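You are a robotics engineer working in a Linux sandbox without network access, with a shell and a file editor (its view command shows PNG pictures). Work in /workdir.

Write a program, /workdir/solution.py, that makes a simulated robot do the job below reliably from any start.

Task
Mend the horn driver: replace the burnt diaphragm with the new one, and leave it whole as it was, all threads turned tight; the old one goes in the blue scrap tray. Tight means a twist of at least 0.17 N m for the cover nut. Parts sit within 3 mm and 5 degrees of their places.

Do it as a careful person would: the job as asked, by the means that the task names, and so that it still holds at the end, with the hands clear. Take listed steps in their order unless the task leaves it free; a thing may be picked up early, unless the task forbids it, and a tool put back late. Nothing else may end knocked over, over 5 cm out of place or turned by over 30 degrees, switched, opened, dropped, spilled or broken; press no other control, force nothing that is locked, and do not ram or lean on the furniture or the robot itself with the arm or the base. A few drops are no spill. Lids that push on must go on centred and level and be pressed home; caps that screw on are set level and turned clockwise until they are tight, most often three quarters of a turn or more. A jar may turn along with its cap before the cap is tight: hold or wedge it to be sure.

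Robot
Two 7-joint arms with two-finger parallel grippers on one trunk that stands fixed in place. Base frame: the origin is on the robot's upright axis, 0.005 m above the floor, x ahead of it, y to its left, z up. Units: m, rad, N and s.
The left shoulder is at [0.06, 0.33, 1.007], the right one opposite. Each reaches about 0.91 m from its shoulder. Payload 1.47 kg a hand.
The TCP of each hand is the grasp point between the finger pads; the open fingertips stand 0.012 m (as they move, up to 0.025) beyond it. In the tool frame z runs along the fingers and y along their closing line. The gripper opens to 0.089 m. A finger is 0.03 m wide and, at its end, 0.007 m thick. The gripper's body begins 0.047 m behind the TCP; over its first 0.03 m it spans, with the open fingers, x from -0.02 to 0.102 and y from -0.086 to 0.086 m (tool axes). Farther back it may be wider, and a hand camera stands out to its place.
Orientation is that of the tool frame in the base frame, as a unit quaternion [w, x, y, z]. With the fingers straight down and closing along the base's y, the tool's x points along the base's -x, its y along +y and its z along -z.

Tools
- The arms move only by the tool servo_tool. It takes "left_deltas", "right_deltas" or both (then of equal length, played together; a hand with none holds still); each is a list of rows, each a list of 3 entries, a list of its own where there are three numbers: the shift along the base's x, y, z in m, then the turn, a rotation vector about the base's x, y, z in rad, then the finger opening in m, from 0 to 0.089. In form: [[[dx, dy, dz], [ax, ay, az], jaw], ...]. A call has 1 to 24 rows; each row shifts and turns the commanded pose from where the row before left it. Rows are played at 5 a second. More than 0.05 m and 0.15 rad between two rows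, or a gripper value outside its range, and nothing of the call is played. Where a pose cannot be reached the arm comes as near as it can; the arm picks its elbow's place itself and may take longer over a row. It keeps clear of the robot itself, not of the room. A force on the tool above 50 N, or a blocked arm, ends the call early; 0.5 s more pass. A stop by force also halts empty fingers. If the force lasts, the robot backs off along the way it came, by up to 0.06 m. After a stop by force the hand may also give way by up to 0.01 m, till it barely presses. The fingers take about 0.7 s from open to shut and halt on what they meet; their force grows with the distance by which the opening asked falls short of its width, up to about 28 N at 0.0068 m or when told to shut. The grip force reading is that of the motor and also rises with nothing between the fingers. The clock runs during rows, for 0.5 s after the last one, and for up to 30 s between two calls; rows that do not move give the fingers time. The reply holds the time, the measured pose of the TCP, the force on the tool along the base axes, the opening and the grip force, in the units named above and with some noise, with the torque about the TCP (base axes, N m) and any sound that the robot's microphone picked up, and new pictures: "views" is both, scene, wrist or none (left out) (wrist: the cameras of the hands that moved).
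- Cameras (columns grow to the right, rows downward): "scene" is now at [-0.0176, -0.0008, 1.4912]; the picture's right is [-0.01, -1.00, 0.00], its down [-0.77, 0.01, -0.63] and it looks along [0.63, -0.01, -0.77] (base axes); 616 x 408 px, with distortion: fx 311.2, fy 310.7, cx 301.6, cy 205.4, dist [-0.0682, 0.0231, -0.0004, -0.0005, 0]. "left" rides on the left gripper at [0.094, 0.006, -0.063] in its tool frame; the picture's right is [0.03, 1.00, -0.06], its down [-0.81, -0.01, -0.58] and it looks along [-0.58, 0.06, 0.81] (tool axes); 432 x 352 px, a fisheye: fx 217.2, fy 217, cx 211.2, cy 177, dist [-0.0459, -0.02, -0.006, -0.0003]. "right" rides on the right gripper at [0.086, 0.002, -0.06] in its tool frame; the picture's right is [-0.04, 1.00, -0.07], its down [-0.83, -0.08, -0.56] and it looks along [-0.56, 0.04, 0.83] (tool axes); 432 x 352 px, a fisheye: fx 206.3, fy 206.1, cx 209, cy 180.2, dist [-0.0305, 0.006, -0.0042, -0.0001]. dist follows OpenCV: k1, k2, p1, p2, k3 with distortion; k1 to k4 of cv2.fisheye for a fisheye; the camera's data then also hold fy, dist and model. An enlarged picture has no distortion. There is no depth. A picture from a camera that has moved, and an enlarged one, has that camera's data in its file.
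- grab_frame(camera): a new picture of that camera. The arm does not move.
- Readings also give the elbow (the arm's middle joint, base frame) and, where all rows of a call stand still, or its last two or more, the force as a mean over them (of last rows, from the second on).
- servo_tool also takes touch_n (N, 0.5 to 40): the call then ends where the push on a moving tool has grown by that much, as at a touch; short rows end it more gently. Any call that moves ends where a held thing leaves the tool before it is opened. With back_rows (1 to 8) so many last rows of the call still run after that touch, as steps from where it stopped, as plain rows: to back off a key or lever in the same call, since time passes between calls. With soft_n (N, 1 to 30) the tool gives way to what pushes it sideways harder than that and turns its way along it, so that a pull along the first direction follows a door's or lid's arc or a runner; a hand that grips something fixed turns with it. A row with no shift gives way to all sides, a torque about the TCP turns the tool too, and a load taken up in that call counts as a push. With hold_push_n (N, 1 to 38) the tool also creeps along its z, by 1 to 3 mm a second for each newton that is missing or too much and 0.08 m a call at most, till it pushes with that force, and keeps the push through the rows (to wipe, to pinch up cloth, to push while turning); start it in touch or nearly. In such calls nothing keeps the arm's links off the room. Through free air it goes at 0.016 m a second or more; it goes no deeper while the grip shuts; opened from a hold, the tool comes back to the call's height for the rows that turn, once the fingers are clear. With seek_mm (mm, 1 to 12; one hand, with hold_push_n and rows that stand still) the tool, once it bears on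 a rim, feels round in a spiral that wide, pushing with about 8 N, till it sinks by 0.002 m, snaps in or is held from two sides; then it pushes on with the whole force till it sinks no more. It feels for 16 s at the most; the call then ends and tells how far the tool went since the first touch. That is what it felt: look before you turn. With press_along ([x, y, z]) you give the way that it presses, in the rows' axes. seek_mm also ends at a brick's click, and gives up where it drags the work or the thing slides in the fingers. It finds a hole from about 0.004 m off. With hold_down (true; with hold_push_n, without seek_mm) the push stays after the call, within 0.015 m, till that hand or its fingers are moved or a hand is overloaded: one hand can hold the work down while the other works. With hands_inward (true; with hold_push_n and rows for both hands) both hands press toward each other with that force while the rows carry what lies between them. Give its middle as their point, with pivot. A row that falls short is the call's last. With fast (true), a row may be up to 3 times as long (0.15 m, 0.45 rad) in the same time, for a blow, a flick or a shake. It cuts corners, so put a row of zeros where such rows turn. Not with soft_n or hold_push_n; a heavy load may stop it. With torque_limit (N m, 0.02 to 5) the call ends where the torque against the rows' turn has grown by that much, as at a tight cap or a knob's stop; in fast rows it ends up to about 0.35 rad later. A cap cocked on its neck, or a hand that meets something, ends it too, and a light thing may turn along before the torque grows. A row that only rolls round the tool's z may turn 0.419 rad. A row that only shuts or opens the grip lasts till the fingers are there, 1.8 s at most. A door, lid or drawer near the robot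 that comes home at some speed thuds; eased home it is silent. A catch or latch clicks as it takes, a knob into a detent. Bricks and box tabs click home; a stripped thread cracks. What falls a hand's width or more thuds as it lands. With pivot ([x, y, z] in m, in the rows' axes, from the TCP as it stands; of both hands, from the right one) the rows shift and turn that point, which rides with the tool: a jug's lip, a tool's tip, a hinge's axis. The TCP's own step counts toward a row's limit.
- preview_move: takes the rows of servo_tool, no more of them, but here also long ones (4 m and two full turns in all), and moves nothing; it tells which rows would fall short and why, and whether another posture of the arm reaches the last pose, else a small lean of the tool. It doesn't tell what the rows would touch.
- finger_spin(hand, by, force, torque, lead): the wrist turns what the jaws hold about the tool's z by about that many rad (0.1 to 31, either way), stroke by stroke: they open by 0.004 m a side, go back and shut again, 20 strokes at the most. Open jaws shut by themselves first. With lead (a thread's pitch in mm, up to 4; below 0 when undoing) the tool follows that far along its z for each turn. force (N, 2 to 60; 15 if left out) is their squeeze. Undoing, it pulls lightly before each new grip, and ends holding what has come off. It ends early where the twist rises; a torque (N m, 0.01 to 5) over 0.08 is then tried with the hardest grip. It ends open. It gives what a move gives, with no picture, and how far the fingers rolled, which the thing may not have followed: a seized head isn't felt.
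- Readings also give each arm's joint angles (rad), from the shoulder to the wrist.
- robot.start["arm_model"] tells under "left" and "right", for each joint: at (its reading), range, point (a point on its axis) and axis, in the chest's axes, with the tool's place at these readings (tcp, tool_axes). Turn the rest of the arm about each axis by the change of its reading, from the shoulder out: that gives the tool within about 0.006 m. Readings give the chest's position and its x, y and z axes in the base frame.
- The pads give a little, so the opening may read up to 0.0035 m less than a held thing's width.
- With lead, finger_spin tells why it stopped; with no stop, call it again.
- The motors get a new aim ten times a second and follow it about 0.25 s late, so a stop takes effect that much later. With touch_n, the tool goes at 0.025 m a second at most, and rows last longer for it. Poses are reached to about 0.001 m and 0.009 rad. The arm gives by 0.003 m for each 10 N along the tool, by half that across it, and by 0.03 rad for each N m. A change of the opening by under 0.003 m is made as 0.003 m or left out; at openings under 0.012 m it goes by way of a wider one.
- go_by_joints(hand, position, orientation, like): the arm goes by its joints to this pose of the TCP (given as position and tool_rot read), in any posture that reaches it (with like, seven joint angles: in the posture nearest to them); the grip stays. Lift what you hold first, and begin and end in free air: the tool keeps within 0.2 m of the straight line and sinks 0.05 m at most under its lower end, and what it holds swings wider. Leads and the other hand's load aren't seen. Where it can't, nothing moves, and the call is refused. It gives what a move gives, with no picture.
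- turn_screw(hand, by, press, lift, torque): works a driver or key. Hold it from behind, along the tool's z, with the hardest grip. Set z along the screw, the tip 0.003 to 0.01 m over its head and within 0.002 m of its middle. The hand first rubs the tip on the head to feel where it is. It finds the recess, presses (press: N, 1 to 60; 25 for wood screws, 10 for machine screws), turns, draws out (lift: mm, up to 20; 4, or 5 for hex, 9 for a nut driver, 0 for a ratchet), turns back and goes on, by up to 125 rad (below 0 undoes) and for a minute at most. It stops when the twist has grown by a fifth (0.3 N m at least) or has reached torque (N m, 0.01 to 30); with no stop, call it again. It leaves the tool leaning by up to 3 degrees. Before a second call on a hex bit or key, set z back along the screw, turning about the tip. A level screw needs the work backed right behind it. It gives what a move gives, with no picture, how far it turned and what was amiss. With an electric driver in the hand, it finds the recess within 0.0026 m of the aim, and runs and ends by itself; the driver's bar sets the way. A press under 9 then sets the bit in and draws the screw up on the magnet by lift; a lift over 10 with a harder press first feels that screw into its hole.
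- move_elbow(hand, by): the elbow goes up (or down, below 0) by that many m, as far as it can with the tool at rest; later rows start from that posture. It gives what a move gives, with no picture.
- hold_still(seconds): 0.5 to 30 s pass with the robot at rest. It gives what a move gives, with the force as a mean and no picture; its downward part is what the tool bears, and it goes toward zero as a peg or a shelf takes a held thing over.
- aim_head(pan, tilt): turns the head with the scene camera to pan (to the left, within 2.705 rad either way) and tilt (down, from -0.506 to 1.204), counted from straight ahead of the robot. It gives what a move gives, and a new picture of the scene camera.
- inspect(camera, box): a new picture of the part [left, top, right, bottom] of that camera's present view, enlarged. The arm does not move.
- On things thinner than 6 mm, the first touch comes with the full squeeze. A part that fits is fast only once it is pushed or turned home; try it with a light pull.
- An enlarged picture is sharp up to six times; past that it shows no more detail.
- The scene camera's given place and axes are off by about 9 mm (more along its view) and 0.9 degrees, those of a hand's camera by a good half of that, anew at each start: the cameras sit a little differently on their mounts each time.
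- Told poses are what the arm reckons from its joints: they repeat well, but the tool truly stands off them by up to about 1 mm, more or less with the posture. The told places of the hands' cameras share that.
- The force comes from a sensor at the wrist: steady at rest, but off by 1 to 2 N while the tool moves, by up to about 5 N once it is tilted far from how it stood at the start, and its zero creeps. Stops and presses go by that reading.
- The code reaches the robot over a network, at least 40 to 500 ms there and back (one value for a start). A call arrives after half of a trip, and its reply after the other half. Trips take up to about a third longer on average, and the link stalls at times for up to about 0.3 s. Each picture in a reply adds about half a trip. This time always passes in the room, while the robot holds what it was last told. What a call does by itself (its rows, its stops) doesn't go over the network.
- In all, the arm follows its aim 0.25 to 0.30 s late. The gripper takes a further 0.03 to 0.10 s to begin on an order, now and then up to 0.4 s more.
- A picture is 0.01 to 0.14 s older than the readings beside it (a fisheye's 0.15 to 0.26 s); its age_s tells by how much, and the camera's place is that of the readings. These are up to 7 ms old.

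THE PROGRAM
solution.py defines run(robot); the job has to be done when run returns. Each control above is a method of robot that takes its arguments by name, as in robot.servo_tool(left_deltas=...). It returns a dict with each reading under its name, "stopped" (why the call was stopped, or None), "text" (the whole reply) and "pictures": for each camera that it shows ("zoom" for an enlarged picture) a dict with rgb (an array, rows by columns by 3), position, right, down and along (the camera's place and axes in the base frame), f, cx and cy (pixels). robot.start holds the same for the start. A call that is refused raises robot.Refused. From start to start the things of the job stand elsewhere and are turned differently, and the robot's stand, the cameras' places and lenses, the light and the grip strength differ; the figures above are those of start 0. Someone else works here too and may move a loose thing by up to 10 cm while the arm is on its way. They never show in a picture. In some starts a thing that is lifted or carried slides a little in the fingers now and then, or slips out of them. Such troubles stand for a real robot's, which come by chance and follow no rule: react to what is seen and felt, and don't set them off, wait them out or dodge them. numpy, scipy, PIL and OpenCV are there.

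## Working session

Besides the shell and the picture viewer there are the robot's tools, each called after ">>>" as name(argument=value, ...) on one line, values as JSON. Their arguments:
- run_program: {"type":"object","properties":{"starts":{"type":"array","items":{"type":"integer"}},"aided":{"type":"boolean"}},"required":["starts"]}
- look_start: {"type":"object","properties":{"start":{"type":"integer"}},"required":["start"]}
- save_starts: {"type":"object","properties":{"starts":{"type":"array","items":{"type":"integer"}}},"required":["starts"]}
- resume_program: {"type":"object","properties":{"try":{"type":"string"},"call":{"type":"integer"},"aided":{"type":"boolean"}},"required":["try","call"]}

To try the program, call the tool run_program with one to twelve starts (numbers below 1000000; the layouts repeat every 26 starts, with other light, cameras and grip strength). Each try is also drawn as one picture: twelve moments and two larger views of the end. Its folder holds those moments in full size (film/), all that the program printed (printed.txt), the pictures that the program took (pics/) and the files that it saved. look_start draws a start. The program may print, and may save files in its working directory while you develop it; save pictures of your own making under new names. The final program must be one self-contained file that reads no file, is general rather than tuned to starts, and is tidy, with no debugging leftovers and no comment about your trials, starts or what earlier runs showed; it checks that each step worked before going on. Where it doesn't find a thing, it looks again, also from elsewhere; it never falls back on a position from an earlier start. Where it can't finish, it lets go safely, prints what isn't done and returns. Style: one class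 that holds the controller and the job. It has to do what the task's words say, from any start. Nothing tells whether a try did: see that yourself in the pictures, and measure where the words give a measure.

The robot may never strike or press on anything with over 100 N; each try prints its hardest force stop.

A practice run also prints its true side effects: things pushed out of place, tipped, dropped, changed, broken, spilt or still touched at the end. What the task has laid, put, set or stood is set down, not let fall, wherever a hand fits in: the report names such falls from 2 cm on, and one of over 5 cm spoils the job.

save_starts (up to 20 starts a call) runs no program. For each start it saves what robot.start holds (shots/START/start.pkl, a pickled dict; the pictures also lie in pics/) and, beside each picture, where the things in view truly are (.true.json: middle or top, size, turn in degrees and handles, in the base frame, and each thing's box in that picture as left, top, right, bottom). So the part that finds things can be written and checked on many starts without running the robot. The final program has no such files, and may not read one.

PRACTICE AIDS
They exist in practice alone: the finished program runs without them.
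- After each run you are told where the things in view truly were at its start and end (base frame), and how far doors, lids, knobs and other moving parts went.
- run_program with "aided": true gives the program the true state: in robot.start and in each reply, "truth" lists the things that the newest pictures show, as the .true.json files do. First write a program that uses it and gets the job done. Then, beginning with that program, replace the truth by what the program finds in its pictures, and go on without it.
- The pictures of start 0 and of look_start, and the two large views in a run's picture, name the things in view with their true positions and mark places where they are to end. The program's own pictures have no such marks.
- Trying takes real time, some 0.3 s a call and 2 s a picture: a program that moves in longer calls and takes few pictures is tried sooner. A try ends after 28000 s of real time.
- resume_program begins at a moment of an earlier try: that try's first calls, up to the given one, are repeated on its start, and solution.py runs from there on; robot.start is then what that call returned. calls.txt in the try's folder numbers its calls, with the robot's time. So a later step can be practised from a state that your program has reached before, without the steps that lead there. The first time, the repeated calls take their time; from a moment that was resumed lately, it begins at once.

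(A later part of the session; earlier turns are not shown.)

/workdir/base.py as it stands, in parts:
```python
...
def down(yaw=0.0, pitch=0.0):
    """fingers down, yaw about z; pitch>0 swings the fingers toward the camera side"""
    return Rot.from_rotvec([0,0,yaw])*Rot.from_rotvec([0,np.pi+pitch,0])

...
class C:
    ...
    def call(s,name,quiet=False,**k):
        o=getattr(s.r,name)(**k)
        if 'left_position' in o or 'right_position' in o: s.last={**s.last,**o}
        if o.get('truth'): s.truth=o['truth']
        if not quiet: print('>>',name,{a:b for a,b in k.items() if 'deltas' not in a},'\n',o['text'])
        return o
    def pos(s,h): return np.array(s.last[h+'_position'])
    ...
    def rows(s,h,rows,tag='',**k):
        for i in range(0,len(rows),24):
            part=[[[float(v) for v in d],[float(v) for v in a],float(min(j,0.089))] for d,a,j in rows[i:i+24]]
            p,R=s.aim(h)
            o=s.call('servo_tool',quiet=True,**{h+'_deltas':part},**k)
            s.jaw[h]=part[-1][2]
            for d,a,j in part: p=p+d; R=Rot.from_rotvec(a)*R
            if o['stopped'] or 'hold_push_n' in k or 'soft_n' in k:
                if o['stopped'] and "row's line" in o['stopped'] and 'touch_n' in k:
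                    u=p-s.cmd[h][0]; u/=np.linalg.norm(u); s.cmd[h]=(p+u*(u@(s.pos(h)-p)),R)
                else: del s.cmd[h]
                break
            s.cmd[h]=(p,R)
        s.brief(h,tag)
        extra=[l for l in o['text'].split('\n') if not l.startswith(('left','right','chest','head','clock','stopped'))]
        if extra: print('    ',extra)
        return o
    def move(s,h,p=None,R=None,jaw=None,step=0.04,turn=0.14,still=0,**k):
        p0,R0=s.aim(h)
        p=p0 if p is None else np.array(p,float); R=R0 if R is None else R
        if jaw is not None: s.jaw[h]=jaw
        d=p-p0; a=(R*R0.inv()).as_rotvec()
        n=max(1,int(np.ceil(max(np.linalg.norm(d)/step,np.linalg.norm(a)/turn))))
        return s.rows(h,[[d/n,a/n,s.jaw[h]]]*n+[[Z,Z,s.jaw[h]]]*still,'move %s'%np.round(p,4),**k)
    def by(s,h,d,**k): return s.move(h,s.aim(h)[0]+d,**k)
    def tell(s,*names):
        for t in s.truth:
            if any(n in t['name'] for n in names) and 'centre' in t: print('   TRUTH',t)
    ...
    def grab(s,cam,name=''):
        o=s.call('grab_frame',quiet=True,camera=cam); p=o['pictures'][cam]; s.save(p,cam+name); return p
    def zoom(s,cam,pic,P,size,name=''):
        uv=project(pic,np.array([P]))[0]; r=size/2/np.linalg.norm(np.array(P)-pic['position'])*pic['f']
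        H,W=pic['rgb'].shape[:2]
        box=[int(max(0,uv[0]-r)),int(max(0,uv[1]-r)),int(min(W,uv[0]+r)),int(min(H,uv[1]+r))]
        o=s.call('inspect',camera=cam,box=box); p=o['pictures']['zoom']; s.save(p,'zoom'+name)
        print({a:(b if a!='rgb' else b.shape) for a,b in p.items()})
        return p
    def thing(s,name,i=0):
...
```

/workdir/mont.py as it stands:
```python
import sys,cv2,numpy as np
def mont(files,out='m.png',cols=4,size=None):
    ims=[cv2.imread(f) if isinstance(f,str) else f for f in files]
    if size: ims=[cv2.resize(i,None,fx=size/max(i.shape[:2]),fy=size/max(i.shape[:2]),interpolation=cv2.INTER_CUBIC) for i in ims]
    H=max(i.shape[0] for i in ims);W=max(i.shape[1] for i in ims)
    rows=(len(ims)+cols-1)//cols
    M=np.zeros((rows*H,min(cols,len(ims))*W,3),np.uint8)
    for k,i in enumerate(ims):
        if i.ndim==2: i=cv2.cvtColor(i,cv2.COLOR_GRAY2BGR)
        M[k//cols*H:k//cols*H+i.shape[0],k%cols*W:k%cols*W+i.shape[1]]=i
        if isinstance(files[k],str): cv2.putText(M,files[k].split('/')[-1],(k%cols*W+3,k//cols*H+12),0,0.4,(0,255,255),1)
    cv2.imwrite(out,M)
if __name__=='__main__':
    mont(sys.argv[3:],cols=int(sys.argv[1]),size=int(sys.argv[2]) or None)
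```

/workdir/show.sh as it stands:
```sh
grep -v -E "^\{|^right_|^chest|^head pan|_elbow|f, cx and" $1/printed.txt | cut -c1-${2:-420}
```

View /workdir/m.png

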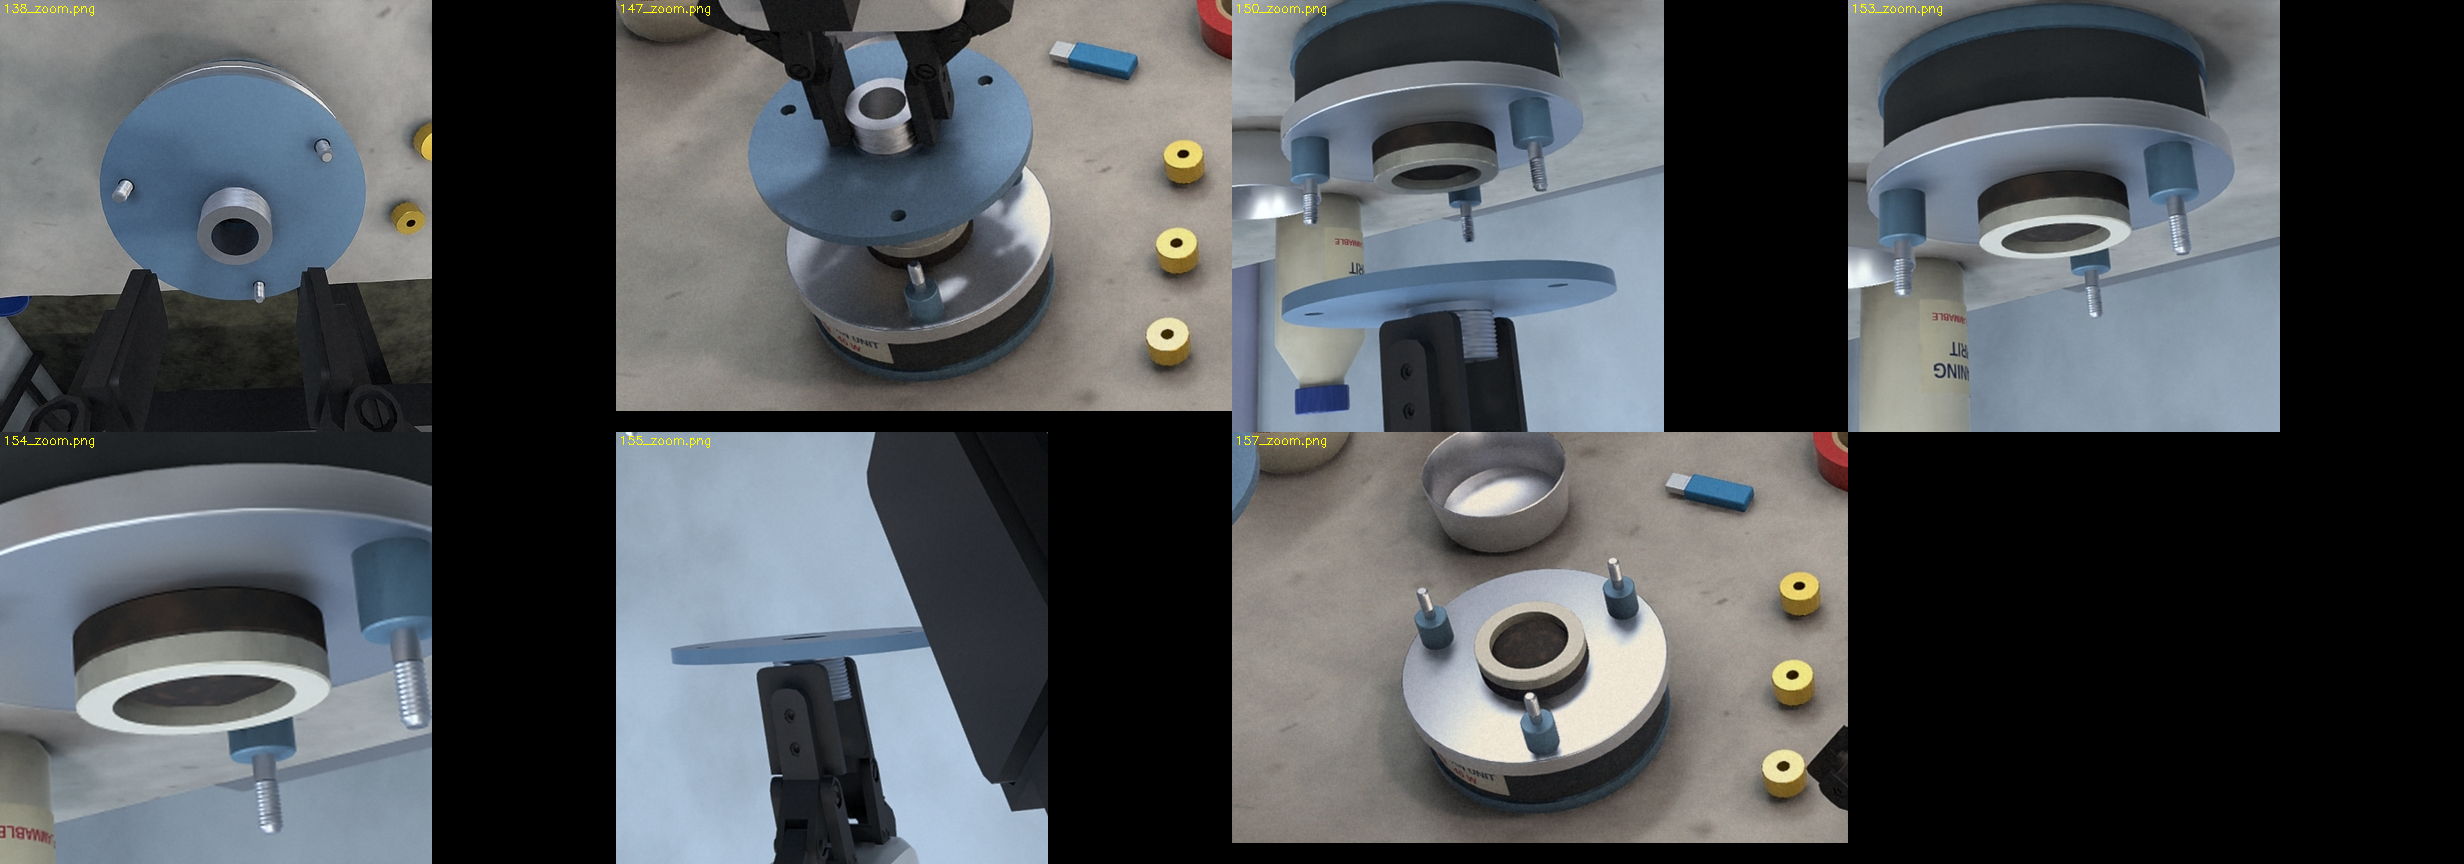

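```bash
cd /workdir; python3 - <<'E'
s=open('base.py').read()
s=s.replace("""        for i in range(0,len(rows),24):
            part=""","""        D=np.diff(np.round(np.cumsum([Z]+[r[0] for r in rows],0),4),axis=0); A=np.diff(np.round(np.cumsum([Z]+[r[1] for r in rows],0),3),axis=0)
        rows=[[d,a,r[2]] for d,a,r in zip(D,A,rows)]
        for i in range(0,len(rows),24):
            part=""")
s=s.replace("""o=s.call('inspect',camera=cam,box=box)""","""o=s.call('inspect',quiet=True,camera=cam,box=box)""").replace("""        print({a:(b if a!='rgb' else b.shape) for a,b in p.items()})\n""","")
open('base.py','w').write(s)
E
tail -8 runs/007_start0/calls.txt
cat armdata.py kin.py base.py > solution.py; cat >> solution.py <<'E'
def run(robot):
    c=C(robot); h='left'
    c.call('hold_still',quiet=True,seconds=0.5); c.jaw[h]=0
    m=np.array([0.6037,0.2197,0.8])
    c.move(h,[0.6,0.38,0.79])
    c.by(h,[0,0,-0.02],touch_n=3,step=0.003)
    c.move(h,jaw=0.05)
    c.by(h,[0,0,0.1])
    c.move(h,m+[0,0,0.09],jaw=0.064)
    p=c.grab(h); c.zoom(h,p,m+[0,0,0.01],0.15)
    # ring: tips 1.5 mm above its foot
    c.move(h,m+[0,0,0.0095+0.0225],down(np.pi+0.23))
    c.move(h,jaw=0)
    p=c.grab('right'); c.zoom('right',p,m+[0,0,0.01],0.1)
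    c.by(h,[0,0,0.015],step=0.004,still=3)
    c.by(h,[0,0,0.03])
    p=c.grab(h); c.zoom(h,p,m+[0,0,0.04],0.13)
    c.move(h,[0.7,0.4,0.88]);c.move(h,[0.7,0.4,0.79])
    c.by(h,[0,0,-0.02],touch_n=2,step=0.003)
    c.move(h,jaw=0.064)
    c.by(h,[0,0,0.05])
    p=c.grab(h); c.zoom(h,p,[0.7,0.4,0.76],0.1); c.tell('ring','cover')
    c.by(h,[0,0,0.05])
    c.move(h,m+[0,0,0.08])
    p=c.grab(h); c.zoom(h,p,m+[0,0,0.01],0.15)
    c.move(h,m+[0,0,0.0005+0.0225])
    c.move(h,jaw=0)
    for i in range(4): c.by(h,[0,0,0.002],step=0.004,still=2)
    c.by(h,[0,0,0.015],step=0.004,still=3)
    p=c.grab('right'); c.zoom('right',p,m+[0,0,0.01],0.1)
    c.by(h,[0,0,0.18])
    p=c.grab('right'); c.zoom('right',p,c.pos(h)-[0,0,0.02],0.1)
    c.zoom('right',p,m,0.08)
    sc=c.grab('scene'); c.zoom('scene',sc,m,0.16); c.tell('ring','burnt','magnet')
    c.move('right',[0.53,0.1,0.89],down(1.0,-1.0))
    p=c.grab('right'); c.zoom('right',p,c.pos(h)-[0,0,0.02],0.1)
E
```

```text
119 258.3 s inspect
120 260.5 s servo_tool
121 260.6 s grab_frame
122 260.7 s inspect
123 260.8 s inspect
124 260.8 s inspect
125 260.9 s grab_frame
126 261.0 s inspect
```

>>> resume_program(try="runs/007_start0", call=120, aided=true)

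```text
start 0: the program ran to its end; ended at 299 s after 45 calls; force stops 0; side effects: hd burnt is still touched; picture: runs/008_start0/film.png
truly, at the start (base frame, m): horn driver magnet middle [0.604, 0.22, 0.794], turned -137.0 degrees; new diaphragm middle [0.635, 0.013, 0.762], turned -174.0 degrees; throat cover middle [0.603, 0.22, 0.827], turned -137.0 degrees; cover nut middle [0.639, 0.182, 0.829], turned -137.0 degrees; cover nut middle [0.619, 0.269, 0.829], turned -137.0 degrees; cover nut middle [0.553, 0.208, 0.829], turned -34.0 degrees; blue scrap tray top [0.648, -0.153, 0.759], turned -106.0 degrees; spirit bottle cap middle [0.812, 0.396, 0.885], turned -111.0 degrees; cleaning spirit bottle middle [0.812, 0.396, 0.822], turned -111.0 degrees; steel dish middle [0.753, 0.267, 0.771], turned -36.0 degrees; blue scrap tray middle [0.648, -0.153, 0.767], turned -106.0 degrees
truly, at the end (base frame, m): horn driver magnet middle [0.604, 0.22, 0.794], turned -137.0 degrees; new diaphragm middle [0.635, 0.013, 0.762], turned -174.0 degrees; spacer ring middle [0.7, 0.4, 0.758], turned -137.0 degrees; throat cover middle [0.599, 0.381, 0.768], turned -139.0 degrees; cover nut middle [0.562, 0.1, 0.763], turned 159.0 degrees; cover nut middle [0.62, 0.1, 0.763], turned 159.0 degrees; cover nut middle [0.681, 0.101, 0.763], turned -111.0 degrees; burnt diaphragm middle [0.603, 0.219, 1.009], turned -137.0 degrees; blue scrap tray top [0.648, -0.153, 0.759], turned -106.0 degrees; brown capacitor middle [0.739, -0.031, 0.772], turned -43.0 degrees; blue memory stick middle [0.767, 0.157, 0.759], turned -18.0 degrees; insulating tape middle [0.798, 0.071, 0.764], turned 113.0 degrees; steel dish middle [0.753, 0.267, 0.771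], turned -36.0 degrees; spirit bottle cap middle [0.817, 0.392, 0.885], turned -111.0 degrees; blue scrap tray middle [0.648, -0.153, 0.767], turned -106.0 degrees; black capacitor middle [0.766, -0.069, 0.767], turned -87.0 degrees
truly, parts that move: supply power switch turns from -11 (shut) to 11 (open) degrees: -11 at the start, -11 to -11 on the way, -11 at the end; supply volts knob turns from -135 (shut) to 135 (open) degrees: -135 at the start, -135 to -135 on the way, -135 at the end
016], 'yaw': -111.0, 'tilt': 0, 'foot_top_z': [0.755, 0.771]}
move [0.7   0.4   0.888] t 283.3 p [0.7003, 0.3998, 0.8883] F [0.3, 0.0, -0.8] M [0.01, 0.05, 0.0] w 0.0637 g 0.1 q [-0.002, 0.681, -0.155, 1.312, 0.105, 1.161, 0.07] stop None
move [0.6037 0.2197 0.88  ] t 285.1 p [0.6037, 0.2199, 0.8815] F [0.5, -0.2, 0.4] M [0.06, 0.05, 0.0] w 0.0637 g 0.0 q [0.284, 0.368, -0.094, 1.815, 0.038, 0.96, 0.408] stop None
move [0.6037 0.2197 0.823 ] t 286.4 p [0.604, 0.2194, 0.8237] F [0.2, -0.1, -0.1] M [0.04, 0.03, 0.0] w 0.0637 g 0.1 q [0.278, 0.457, -0.086, 1.864, 0.051, 0.826, 0.398] stop None
move [0.6037 0.2197 0.823 ] t 288.1 p [0.604, 0.2195, 0.8237] F [0.3, -0.1, 0.1] M [0.03, 0.05, 0.01] w 0.0514 g 27.6 q [0.279, 0.457, -0.086, 1.864, 0.051, 0.826, 0.398] stop None
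move [0.6037 0.2197 0.825 ] t 289.2 p [0.6041, 0.2195, 0.8258] F [0.4, -0.1, 0.0] M [0.03, 0.05, 0.0] w 0.0514 g 28.0 q [0.279, 0.454, -0.086, 1.862, 0.051, 0.829, 0.398] stop None
move [0.6037 0.2197 0.827 ] t 290.4 p [0.6039, 0.2195, 0.8275] F [0.3, 0.0, 0.0] M [0.03, 0.04, 0.0] w 0.0514 g 28.3 q [0.279, 0.45, -0.087, 1.862, 0.049, 0.834, 0.398] stop None
move [0.6037 0.2197 0.829 ] t 291.6 p [0.604, 0.2196, 0.8298] F [0.2, 0.0, 0.0] M [0.02, 0.03, 0.01] w 0.0514 g 27.8 q [0.279, 0.447, -0.087, 1.861, 0.049, 0.84, 0.398] stop None
move [0.6037 0.2197 0.831 ] t 292.8 p [0.6039, 0.2197, 0.8317] F [0.2, -0.1, 0.1] M [0.03, 0.03, 0.01] w 0.0514 g 27.7 q [0.279, 0.443, -0.087, 1.859, 0.049, 0.843, 0.398] stop None
move [0.6037 0.2197 0.846 ] t 294.7 p [0.6036, 0.2196, 0.8471] F [0.2, -0.1, -0.1] M [0.04, 0.04, 0.01] w 0.0514 g 28.2 q [0.279, 0.417, -0.089, 1.85, 0.045, 0.88, 0.401] stop None
move [0.6037 0.2197 1.026 ] t 296.5 p [0.6036, 0.219, 1.0264] F [0.5, 0.0, -0.4] M [0.02, 0.06, 0.01] w 0.0514 g 28.5 q [0.278, 0.269, -0.089, 1.531, 0.023, 1.347, 0.417] stop None
   TRUTH {'name': 'horn driver magnet', 'centre': [0.604, 0.22, 0.794], 'size': [0.126, 0.126, 0.077], 'yaw': -137.0, 'tilt': 0, 'foot_top_z': [0.755, 0.832]}
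   TRUTH {'name': 'spacer ring', 'centre': [0.7, 0.4, 0.758], 'size': [0.052, 0.052, 0.007], 'yaw': -137.0, 'tilt': 0, 'foot_top_z': [0.755, 0.762]}
   TRUTH {'name': 'burnt diaphragm', 'centre': [0.603, 0.219, 1.01], 'size': [0.052, 0.052, 0.014], 'yaw': -137.0, 'tilt': 0, 'foot_top_z': [1.002, 1.017]}
move [0.53 0.1  0.89] t 298.4 p [0.5307, 0.1002, 0.8903] F [0.3, -0.9, 0.4] M [0.04, 0.06, 0.08] w 0.0889 g 0.0 q [0.468, 0.403, 0.298, 1.941, 2.354, 0.213, 0.534] stop None
```

```bash
cd /workdir; R=$(ls -d runs/* | tail -1); bash show.sh $R 700 | sed 's/ q \[.*, \([-0-9.]*\)\] stop/ j7 \1/' | cut -c1-200 | tail -70; python3 mont.py 4 0 $R/pics/*zoom*.png
```

```text
move [0.6  0.38 0.79] t 262.9 p [0.6, 0.3806, 0.7903] F [0.2, -0.5, -1.7] M [0.1, 0.04, 0.01] w 0.0325 g 28.0 j7 -0.169 None
move [0.6  0.38 0.77] t 264.0 p [0.6004, 0.3806, 0.7893] F [0.2, -0.2, -1.9] M [0.05, 0.04, 0.0] w 0.0325 g 27.5 j7 -0.169 stopped in row 3 (left hand): the force on the tool changed by as much as was
move [0.6    0.38   0.7893] t 265.0 p [0.6006, 0.3806, 0.7895] F [0.2, -0.2, 0.0] M [0.05, 0.04, 0.01] w 0.05 g 0.1 j7 -0.169 None
move [0.6    0.38   0.8893] t 266.9 p [0.6004, 0.3804, 0.8876] F [0.2, -0.1, 0.2] M [0.03, 0.04, 0.01] w 0.05 g 0.1 j7 -0.14 None
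move [0.6037 0.2197 0.89  ] t 269.3 p [0.6036, 0.2204, 0.8895] F [0.2, -0.1, 0.0] M [0.04, 0.03, 0.0] w 0.064 g 0.0 j7 0.178 None
move [0.6037 0.2197 0.832 ] t 270.5 p [0.6038, 0.2202, 0.8317] F [0.3, -0.2, -0.2] M [0.04, 0.08, 0.0] w 0.064 g 0.0 j7 0.391 None
move [0.6037 0.2197 0.832 ] t 272.0 p [0.6041, 0.2203, 0.8318] F [0.2, -0.3, 0.3] M [0.06, 0.03, 0.0] w 0.0514 g 27.6 j7 0.391 None
move [0.6037 0.2197 0.847 ] t 274.2 p [0.6041, 0.2202, 0.8466] F [0.2, -0.2, 0.1] M [0.04, 0.04, 0.0] w 0.0514 g 27.5 j7 0.394 None
move [0.6037 0.2197 0.877 ] t 275.1 p [0.6031, 0.2204, 0.8766] F [0.3, -0.1, 0.1] M [0.02, 0.05, 0.0] w 0.0514 g 28.4 j7 0.4 None
move [0.7  0.4  0.88] t 277.1 p [0.7, 0.4001, 0.8797] F [0.5, -0.4, -0.1] M [0.07, 0.08, 0.0] w 0.0514 g 28.5 j7 0.063 None
move [0.7  0.4  0.79] t 279.0 p [0.7004, 0.3998, 0.7894] F [-0.8, 0.4, 1.7] M [0.03, -0.24, 0.09] w 0.0514 g 27.8 j7 0.056 None
move [0.7  0.4  0.77] t 280.1 p [0.6998, 0.3997, 0.788] F [0.2, -0.1, -0.2] M [0.03, 0.05, 0.01] w 0.0514 g 27.3 j7 0.056 stopped in row 3 (left hand): the force on the tool changed by as much as was 
move [0.7   0.4   0.788] t 281.1 p [0.7001, 0.3996, 0.7884] F [0.3, -0.1, 0.1] M [0.03, 0.05, 0.0] w 0.0637 g 0.1 j7 0.056 None
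move [0.7   0.4   0.838] t 282.2 p [0.6999, 0.3992, 0.8394] F [0.4, 0.0, 0.3] M [0.02, 0.06, 0.0] w 0.0637 g 0.0 j7 0.063 None
   TRUTH {'name': 'spacer ring', 'centre': [0.7, 0.4, 0.758], 'size': [0.052, 0.052, 0.007], 'yaw': -137.0, 'tilt': 0, 'foot_top_z': [0.755, 0.762]}
   TRUTH {'name': 'throat cover', 'centre': [0.599, 0.381, 0.768], 'size': [0.126, 0.126, 0.025], 'yaw': -139.0, 'tilt': 0, 'foot_top_z': [0.755, 0.78]}
   TRUTH {'name': 'cover nut', 'centre': [0.562, 0.1, 0.763], 'size': [0.021, 0.021, 0.016], 'yaw': 159.0, 'tilt': 0, 'foot_top_z': [0.755, 0.771]}
   TRUTH {'name': 'cover nut', 'centre': [0.62, 0.1, 0.763], 'size': [0.021, 0.021, 0.016], 'yaw': 159.0, 'tilt': 0, 'foot_top_z': [0.755, 0.771]}
   TRUTH {'name': 'cover nut', 'centre': [0.681, 0.101, 0.763], 'size': [0.021, 0.021, 0.016], 'yaw': -111.0, 'tilt': 0, 'foot_top_z': [0.755, 0.771]}
move [0.7   0.4   0.888] t 283.3 p [0.7003, 0.3998, 0.8883] F [0.3, 0.0, -0.8] M [0.01, 0.05, 0.0] w 0.0637 g 0.1 j7 0.07 None
move [0.6037 0.2197 0.88  ] t 285.1 p [0.6037, 0.2199, 0.8815] F [0.5, -0.2, 0.4] M [0.06, 0.05, 0.0] w 0.0637 g 0.0 j7 0.408 None
move [0.6037 0.2197 0.823 ] t 286.4 p [0.604, 0.2194, 0.8237] F [0.2, -0.1, -0.1] M [0.04, 0.03, 0.0] w 0.0637 g 0.1 j7 0.398 None
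move [0.6037 0.2197 0.823 ] t 288.1 p [0.604, 0.2195, 0.8237] F [0.3, -0.1, 0.1] M [0.03, 0.05, 0.01] w 0.0514 g 27.6 j7 0.398 None
move [0.6037 0.2197 0.825 ] t 289.2 p [0.6041, 0.2195, 0.8258] F [0.4, -0.1, 0.0] M [0.03, 0.05, 0.0] w 0.0514 g 28.0 j7 0.398 None
move [0.6037 0.2197 0.827 ] t 290.4 p [0.6039, 0.2195, 0.8275] F [0.3, 0.0, 0.0] M [0.03, 0.04, 0.0] w 0.0514 g 28.3 j7 0.398 None
move [0.6037 0.2197 0.829 ] t 291.6 p [0.604, 0.2196, 0.8298] F [0.2, 0.0, 0.0] M [0.02, 0.03, 0.01] w 0.0514 g 27.8 j7 0.398 None
move [0.6037 0.2197 0.831 ] t 292.8 p [0.6039, 0.2197, 0.8317] F [0.2, -0.1, 0.1] M [0.03, 0.03, 0.01] w 0.0514 g 27.7 j7 0.398 None
move [0.6037 0.2197 0.846 ] t 294.7 p [0.6036, 0.2196, 0.8471] F [0.2, -0.1, -0.1] M [0.04, 0.04, 0.01] w 0.0514 g 28.2 j7 0.401 None
move [0.6037 0.2197 1.026 ] t 296.5 p [0.6036, 0.219, 1.0264] F [0.5, 0.0, -0.4] M [0.02, 0.06, 0.01] w 0.0514 g 28.5 j7 0.417 None
   TRUTH {'name': 'horn driver magnet', 'centre': [0.604, 0.22, 0.794], 'size': [0.126, 0.126, 0.077], 'yaw': -137.0, 'tilt': 0, 'foot_top_z': [0.755, 0.832]}
   TRUTH {'name': 'spacer ring', 'centre': [0.7, 0.4, 0.758], 'size': [0.052, 0.052, 0.007], 'yaw': -137.0, 'tilt': 0, 'foot_top_z': [0.755, 0.762]}
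   TRUTH {'name': 'burnt diaphragm', 'centre': [0.603, 0.219, 1.01], 'size': [0.052, 0.052, 0.014], 'yaw': -137.0, 'tilt': 0, 'foot_top_z': [1.002, 1.017]}
move [0.53 0.1  0.89] t 298.4 p [0.5307, 0.1002, 0.8903] F [0.3, -0.9, 0.4] M [0.04, 0.06, 0.08] w 0.0889 g 0.0 j7 0.534 None
```

View /workdir/m.png

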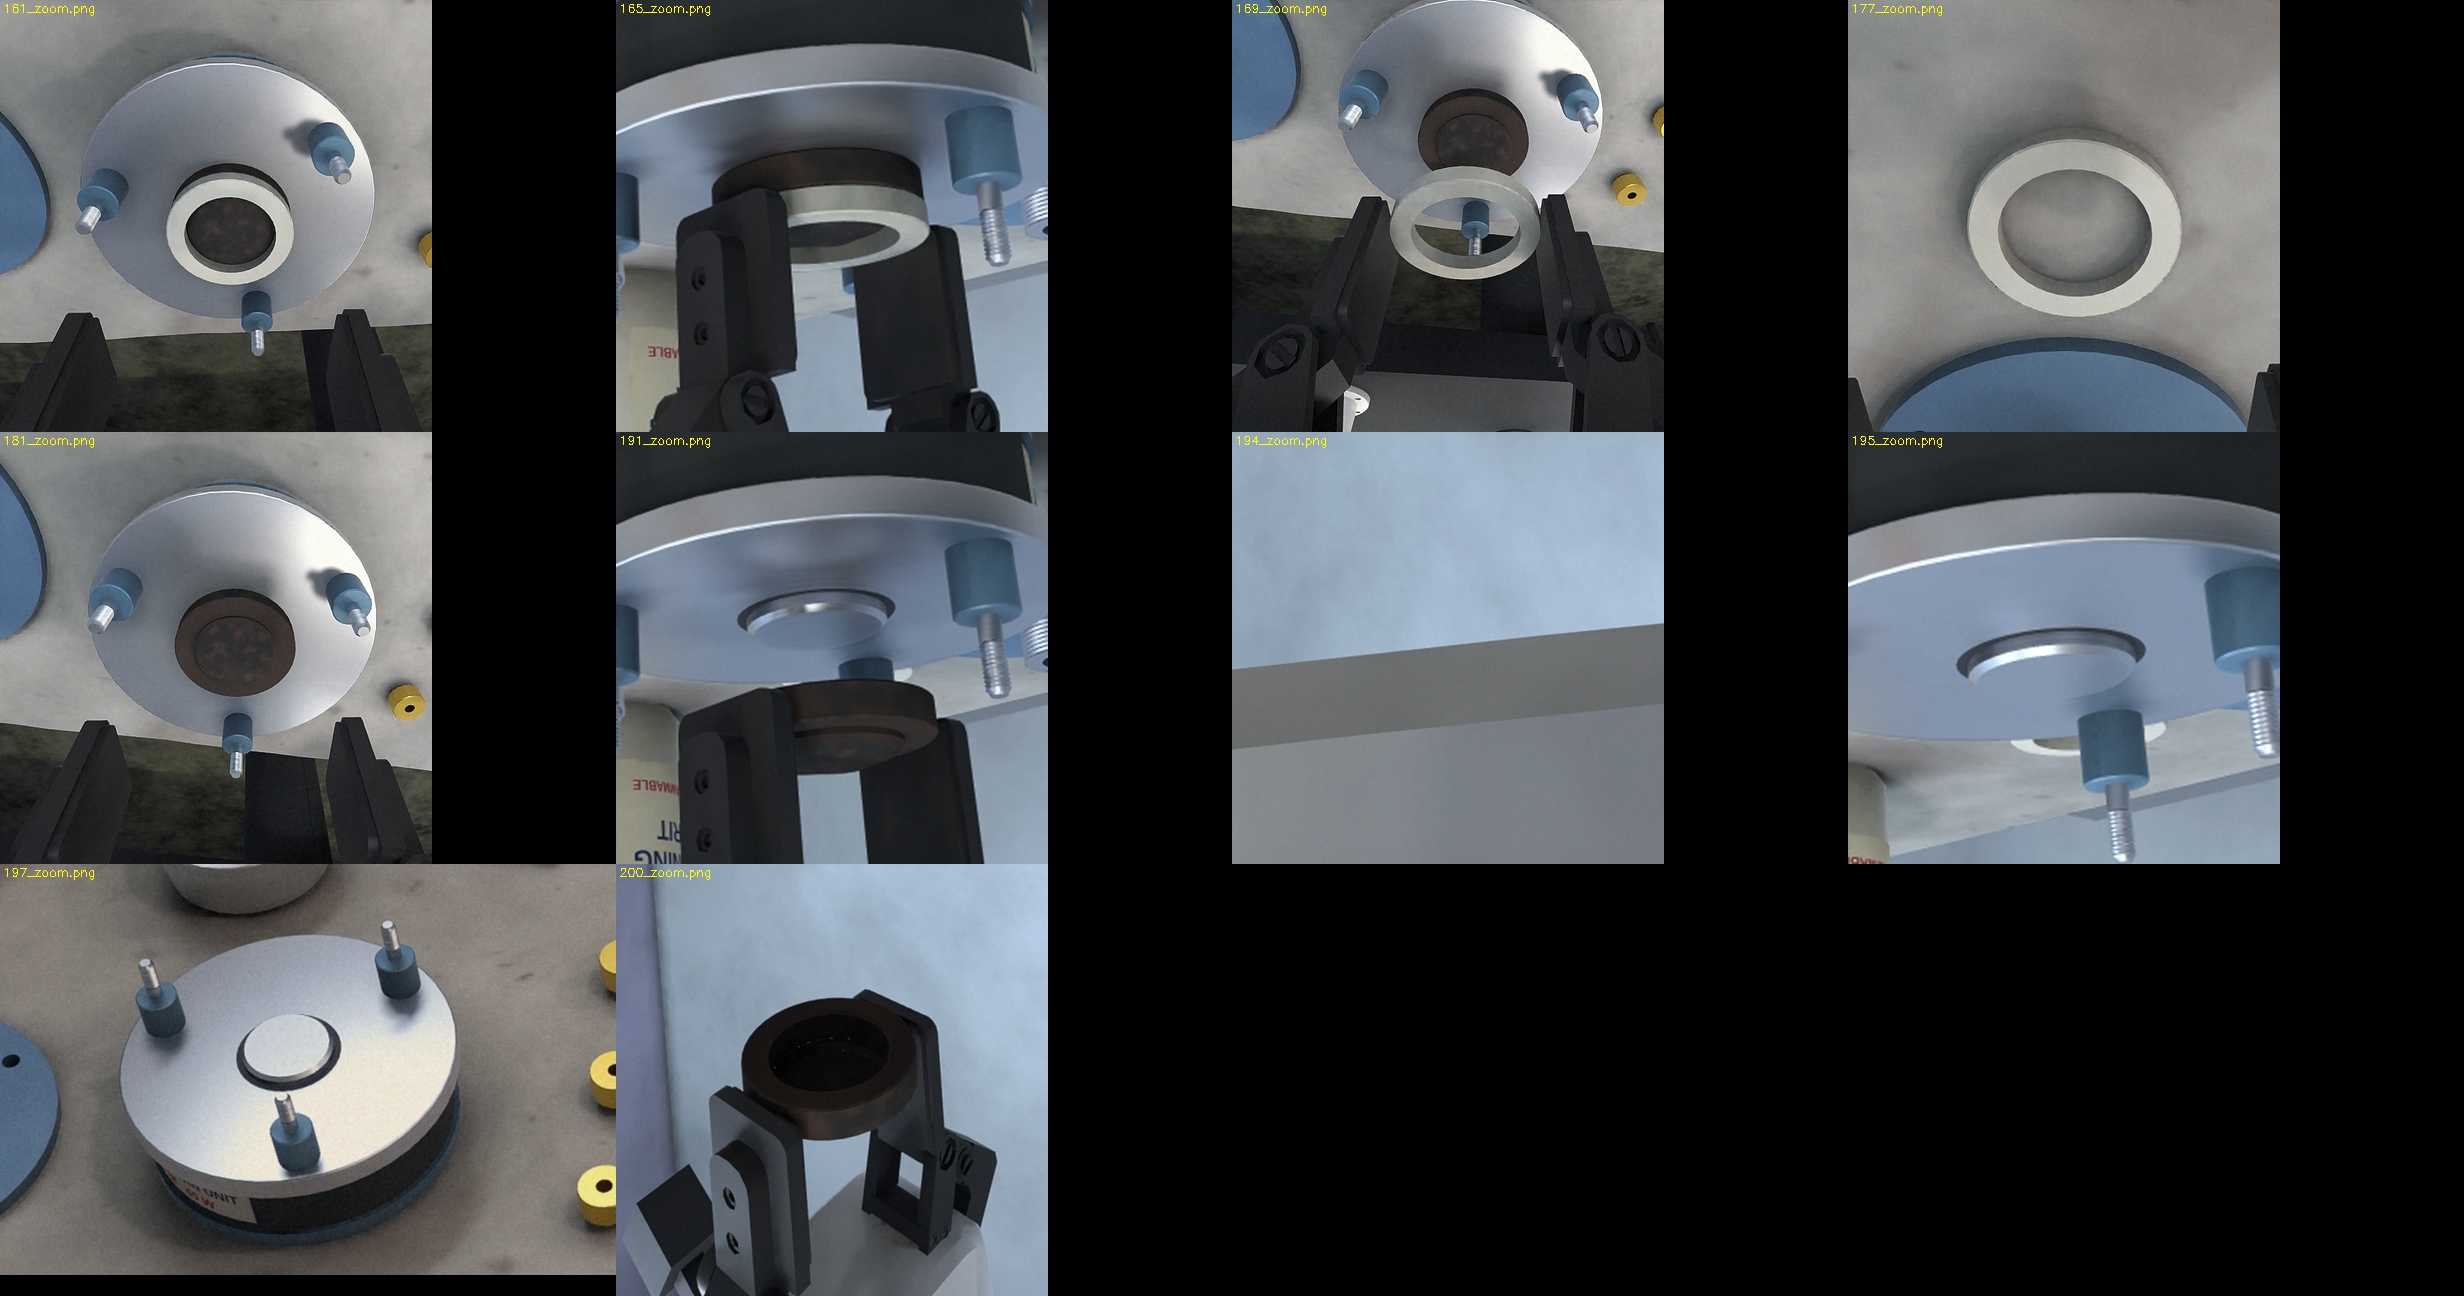

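```bash
cd /workdir; cat armdata.py kin.py base.py > solution.py; cat >> solution.py <<'E'
def run(robot):
    c=C(robot); h='left'
    c.call('hold_still',quiet=True,seconds=0.5); c.jaw[h]=0
    m=np.array([0.6037,0.2197,0.8])
    c.move(h,m+[0,0,0.085])
    p=c.grab(h); c.zoom(h,p,m+[0,0,0.055],0.17)
    c.move(h,m+[0.001,0,0.072])
    c.by(h,[0,0,-0.03],touch_n=6,step=0.002)
    c.move(h,jaw=0.05)
    c.by(h,[0,0,0.05])
    c.grab(h); c.tell('cover','magnet')
    n=np.array([0.639,0.182,0.829]); a=np.arctan2(n[1]-0.33,n[0]-0.06)
    c.move(h,[0.62,0.1,0.9],down(2.2),jaw=0.032)
    c.move(h,[0.62,0.1,0.783])
    c.move(h,jaw=0)
    p=c.grab(h); c.zoom(h,p,c.pos(h)-[0,0,0.015],0.06)
    c.move(h,[0.62,0.1,0.89])
    c.move(h,None,down(a+np.pi),turn=0.41)
    c.move(h,None,down(a+np.pi+2.5),turn=0.41)
    c.move(h,n+[0,0,0.05])
    p=c.grab(h); c.zoom(h,p,c.pos(h)-[0,0,0.03],0.07)
    for off in [0.003,0.002,0.001]:
        c.move(h,n+[off,0,0.036])
        c.by(h,[0,0,-0.015],touch_n=3,step=0.0015)
        p=c.grab('right'); c.zoom('right',p,n+[0,0,0.005],0.06); c.tell('nut')
        if off>0.001: c.by(h,[0,0,0.008])
    c.move(h,[n[0],n[1],c.pos(h)[2]-0.001])
    for i in range(12):
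        o=c.rows(h,[[Z,Z,0]]+[[[0,0,-0.0008/12],[0,0,-0.418],0]]*12,'turn',torque_limit=0.12)
        if o['stopped']: break
        c.rows(h,[[Z,Z,0.03]]+[[Z,[0,0,0.418],0.03]]*12,'back')
    c.grab(h); c.tell('nut','magnet')
    c.rows(h,[[Z,Z,0.03]])
    c.move(h,None,down(a+np.pi+1),turn=0.41)
    c.rows(h,[[Z,Z,0]]*2)
    for i in range(16):
        c.rows(h,[[Z,[0,0,-0.04],0]],'tight')
        if abs(c.last['left_moment'][2])>0.45: break
    c.grab(h); c.tell('nut','magnet')
E
```

```text
(no output)
```

>>> resume_program(try="runs/007_start0", call=120, aided=true)

```text
start 0: the program ran to its end; ended at 375 s after 75 calls; force stops 0; side effects: hd nut1 is still touched; picture: runs/009_start0/film.png
truly, at the start (base frame, m): horn driver magnet middle [0.604, 0.22, 0.794], turned -137.0 degrees; new diaphragm middle [0.635, 0.013, 0.762], turned -174.0 degrees; throat cover middle [0.603, 0.22, 0.827], turned -137.0 degrees; cover nut middle [0.639, 0.182, 0.829], turned -137.0 degrees; cover nut middle [0.619, 0.269, 0.829], turned -137.0 degrees; cover nut middle [0.553, 0.208, 0.829], turned -34.0 degrees; blue scrap tray top [0.648, -0.153, 0.759], turned -106.0 degrees; spirit bottle cap middle [0.812, 0.396, 0.885], turned -111.0 degrees; cleaning spirit bottle middle [0.812, 0.396, 0.822], turned -111.0 degrees; steel dish middle [0.753, 0.267, 0.771], turned -36.0 degrees; blue scrap tray middle [0.648, -0.153, 0.767], turned -106.0 degrees
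truly, at the end (base frame, m): horn driver magnet middle [0.604, 0.22, 0.794], turned -137.0 degrees; new diaphragm middle [0.635, 0.013, 0.762], turned -174.0 degrees; throat cover middle [0.604, 0.22, 0.827], turned -138.0 degrees; cover nut middle [0.562, 0.1, 0.763], turned 159.0 degrees; cover nut middle [0.639, 0.182, 0.829], turned 147.0 degrees; cover nut middle [0.681, 0.101, 0.763], turned -111.0 degrees; burnt diaphragm middle [0.604, 0.22, 0.806], turned -137.0 degrees; blue scrap tray top [0.648, -0.153, 0.759], turned -106.0 degrees; blue memory stick middle [0.767, 0.157, 0.759], turned -18.0 degrees; steel dish middle [0.753, 0.267, 0.771], turned -36.0 degrees; insulating tape middle [0.798, 0.071, 0.764], turned 113.0 degrees; supply volts knob middle [0.855, 0.246, 0.808], turned to -135.0 degrees (shut -135.0, open 135.0); red fan lead middle [0.856, 0.192, 0.758]; brown capacitor middle [0.739, -0.031, 0.772], turned -43.0 degrees; black fan lead middle [0.872, 0.191, 0.759]; supply power switch middle [0.853, 0.306, 0.811], turned to -11.0 degrees (shut -11.0, open 11.0)
truly, parts that move: supply power switch turns from -11 (shut) to 11 (open) degrees: -11 at the start, -11 to -11 on the way, -11 at the end; supply volts knob turns from -135 (shut) to 135 (open) degrees: -135 at the start, -135 to -135 on the way, -135 at the end
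 [0.6397, 0.1821, 0.8503] F [-2.9, 1.7, 0.6] M [-0.08, 0.04, 0.31] w 0.0199 g 27.7 q [0.347, 0.555, -0.119, 1.625, 0.07, 0.972, 0.777] stop None
tight t 367.2 p [0.6397, 0.1823, 0.8503] F [-0.2, 0.6, -0.1] M [0.01, 0.0, 0.32] w 0.0199 g 28.4 q [0.337, 0.553, -0.108, 1.627, 0.072, 0.97, 0.733] stop None
tight t 368.0 p [0.6399, 0.1823, 0.8503] F [-1.0, 1.8, 0.3] M [0.13, 0.07, 0.21] w 0.0203 g 28.2 q [0.333, 0.55, -0.101, 1.634, 0.065, 0.962, 0.7] stop None
tight t 368.8 p [0.6396, 0.1821, 0.8503] F [-0.1, 1.1, -0.1] M [0.04, 0.05, 0.27] w 0.0203 g 28.3 q [0.33, 0.55, -0.096, 1.634, 0.058, 0.962, 0.665] stop None
tight t 369.6 p [0.64, 0.1822, 0.8503] F [-2.4, 1.4, 0.6] M [0.02, 0.07, 0.25] w 0.0206 g 27.8 q [0.323, 0.552, -0.087, 1.628, 0.054, 0.967, 0.623] stop None
tight t 370.3 p [0.6401, 0.1822, 0.8503] F [-0.1, 0.2, -0.3] M [0.0, 0.0, 0.22] w 0.0206 g 28.1 q [0.316, 0.552, -0.08, 1.628, 0.049, 0.965, 0.585] stop None
tight t 371.1 p [0.6403, 0.1822, 0.8503] F [0.3, -0.1, -0.2] M [0.03, 0.03, 0.22] w 0.0206 g 27.5 q [0.309, 0.552, -0.072, 1.628, 0.044, 0.963, 0.546] stop None
tight t 371.9 p [0.6403, 0.1821, 0.8503] F [0.2, 0.0, -0.1] M [-0.03, 0.02, 0.12] w 0.0206 g 27.8 q [0.304, 0.552, -0.065, 1.63, 0.038, 0.963, 0.508] stop None
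tight t 372.7 p [0.6403, 0.1821, 0.8503] F [0.0, -0.1, -0.2] M [-0.03, -0.01, 0.16] w 0.0213 g 27.8 q [0.298, 0.552, -0.059, 1.63, 0.035, 0.963, 0.475] stop None
tight t 373.4 p [0.6402, 0.182, 0.8502] F [0.6, -0.7, -0.2] M [0.15, 0.05, 0.11] w 0.0213 g 28.2 q [0.293, 0.55, -0.051, 1.63, 0.03, 0.962, 0.436] stop None
tight t 374.2 p [0.6402, 0.182, 0.8502] F [0.5, -0.3, -0.1] M [0.04, 0.04, 0.11] w 0.0206 g 28.0 q [0.286, 0.55, -0.044, 1.63, 0.024, 0.962, 0.398] stop None
tight t 375.0 p [0.6402, 0.1819, 0.8501] F [0.2, -0.2, -0.1] M [0.03, 0.03, 0.11] w 0.0206 g 27.5 q [0.281, 0.55, -0.037, 1.63, 0.021, 0.962, 0.361] stop None
   TRUTH {'name': 'horn driver magnet', 'centre': [0.604, 0.22, 0.794], 'size': [0.126, 0.126, 0.077], 'yaw': -137.0, 'tilt': 0, 'foot_top_z': [0.755, 0.832]}
   TRUTH {'name': 'cover nut', 'centre': [0.562, 0.1, 0.763], 'size': [0.021, 0.021, 0.016], 'yaw': 159.0, 'tilt': 0, 'foot_top_z': [0.755, 0.771]}
   TRUTH {'name': 'cover nut', 'centre': [0.639, 0.182, 0.829], 'size': [0.021, 0.021, 0.016], 'yaw': 147.0, 'tilt': 0, 'foot_top_z': [0.82, 0.837]}
   TRUTH {'name': 'cover nut', 'centre': [0.681, 0.101, 0.763], 'size': [0.021, 0.021, 0.016], 'yaw': -111.0, 'tilt': 0, 'foot_top_z': [0.755, 0.771]}
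```

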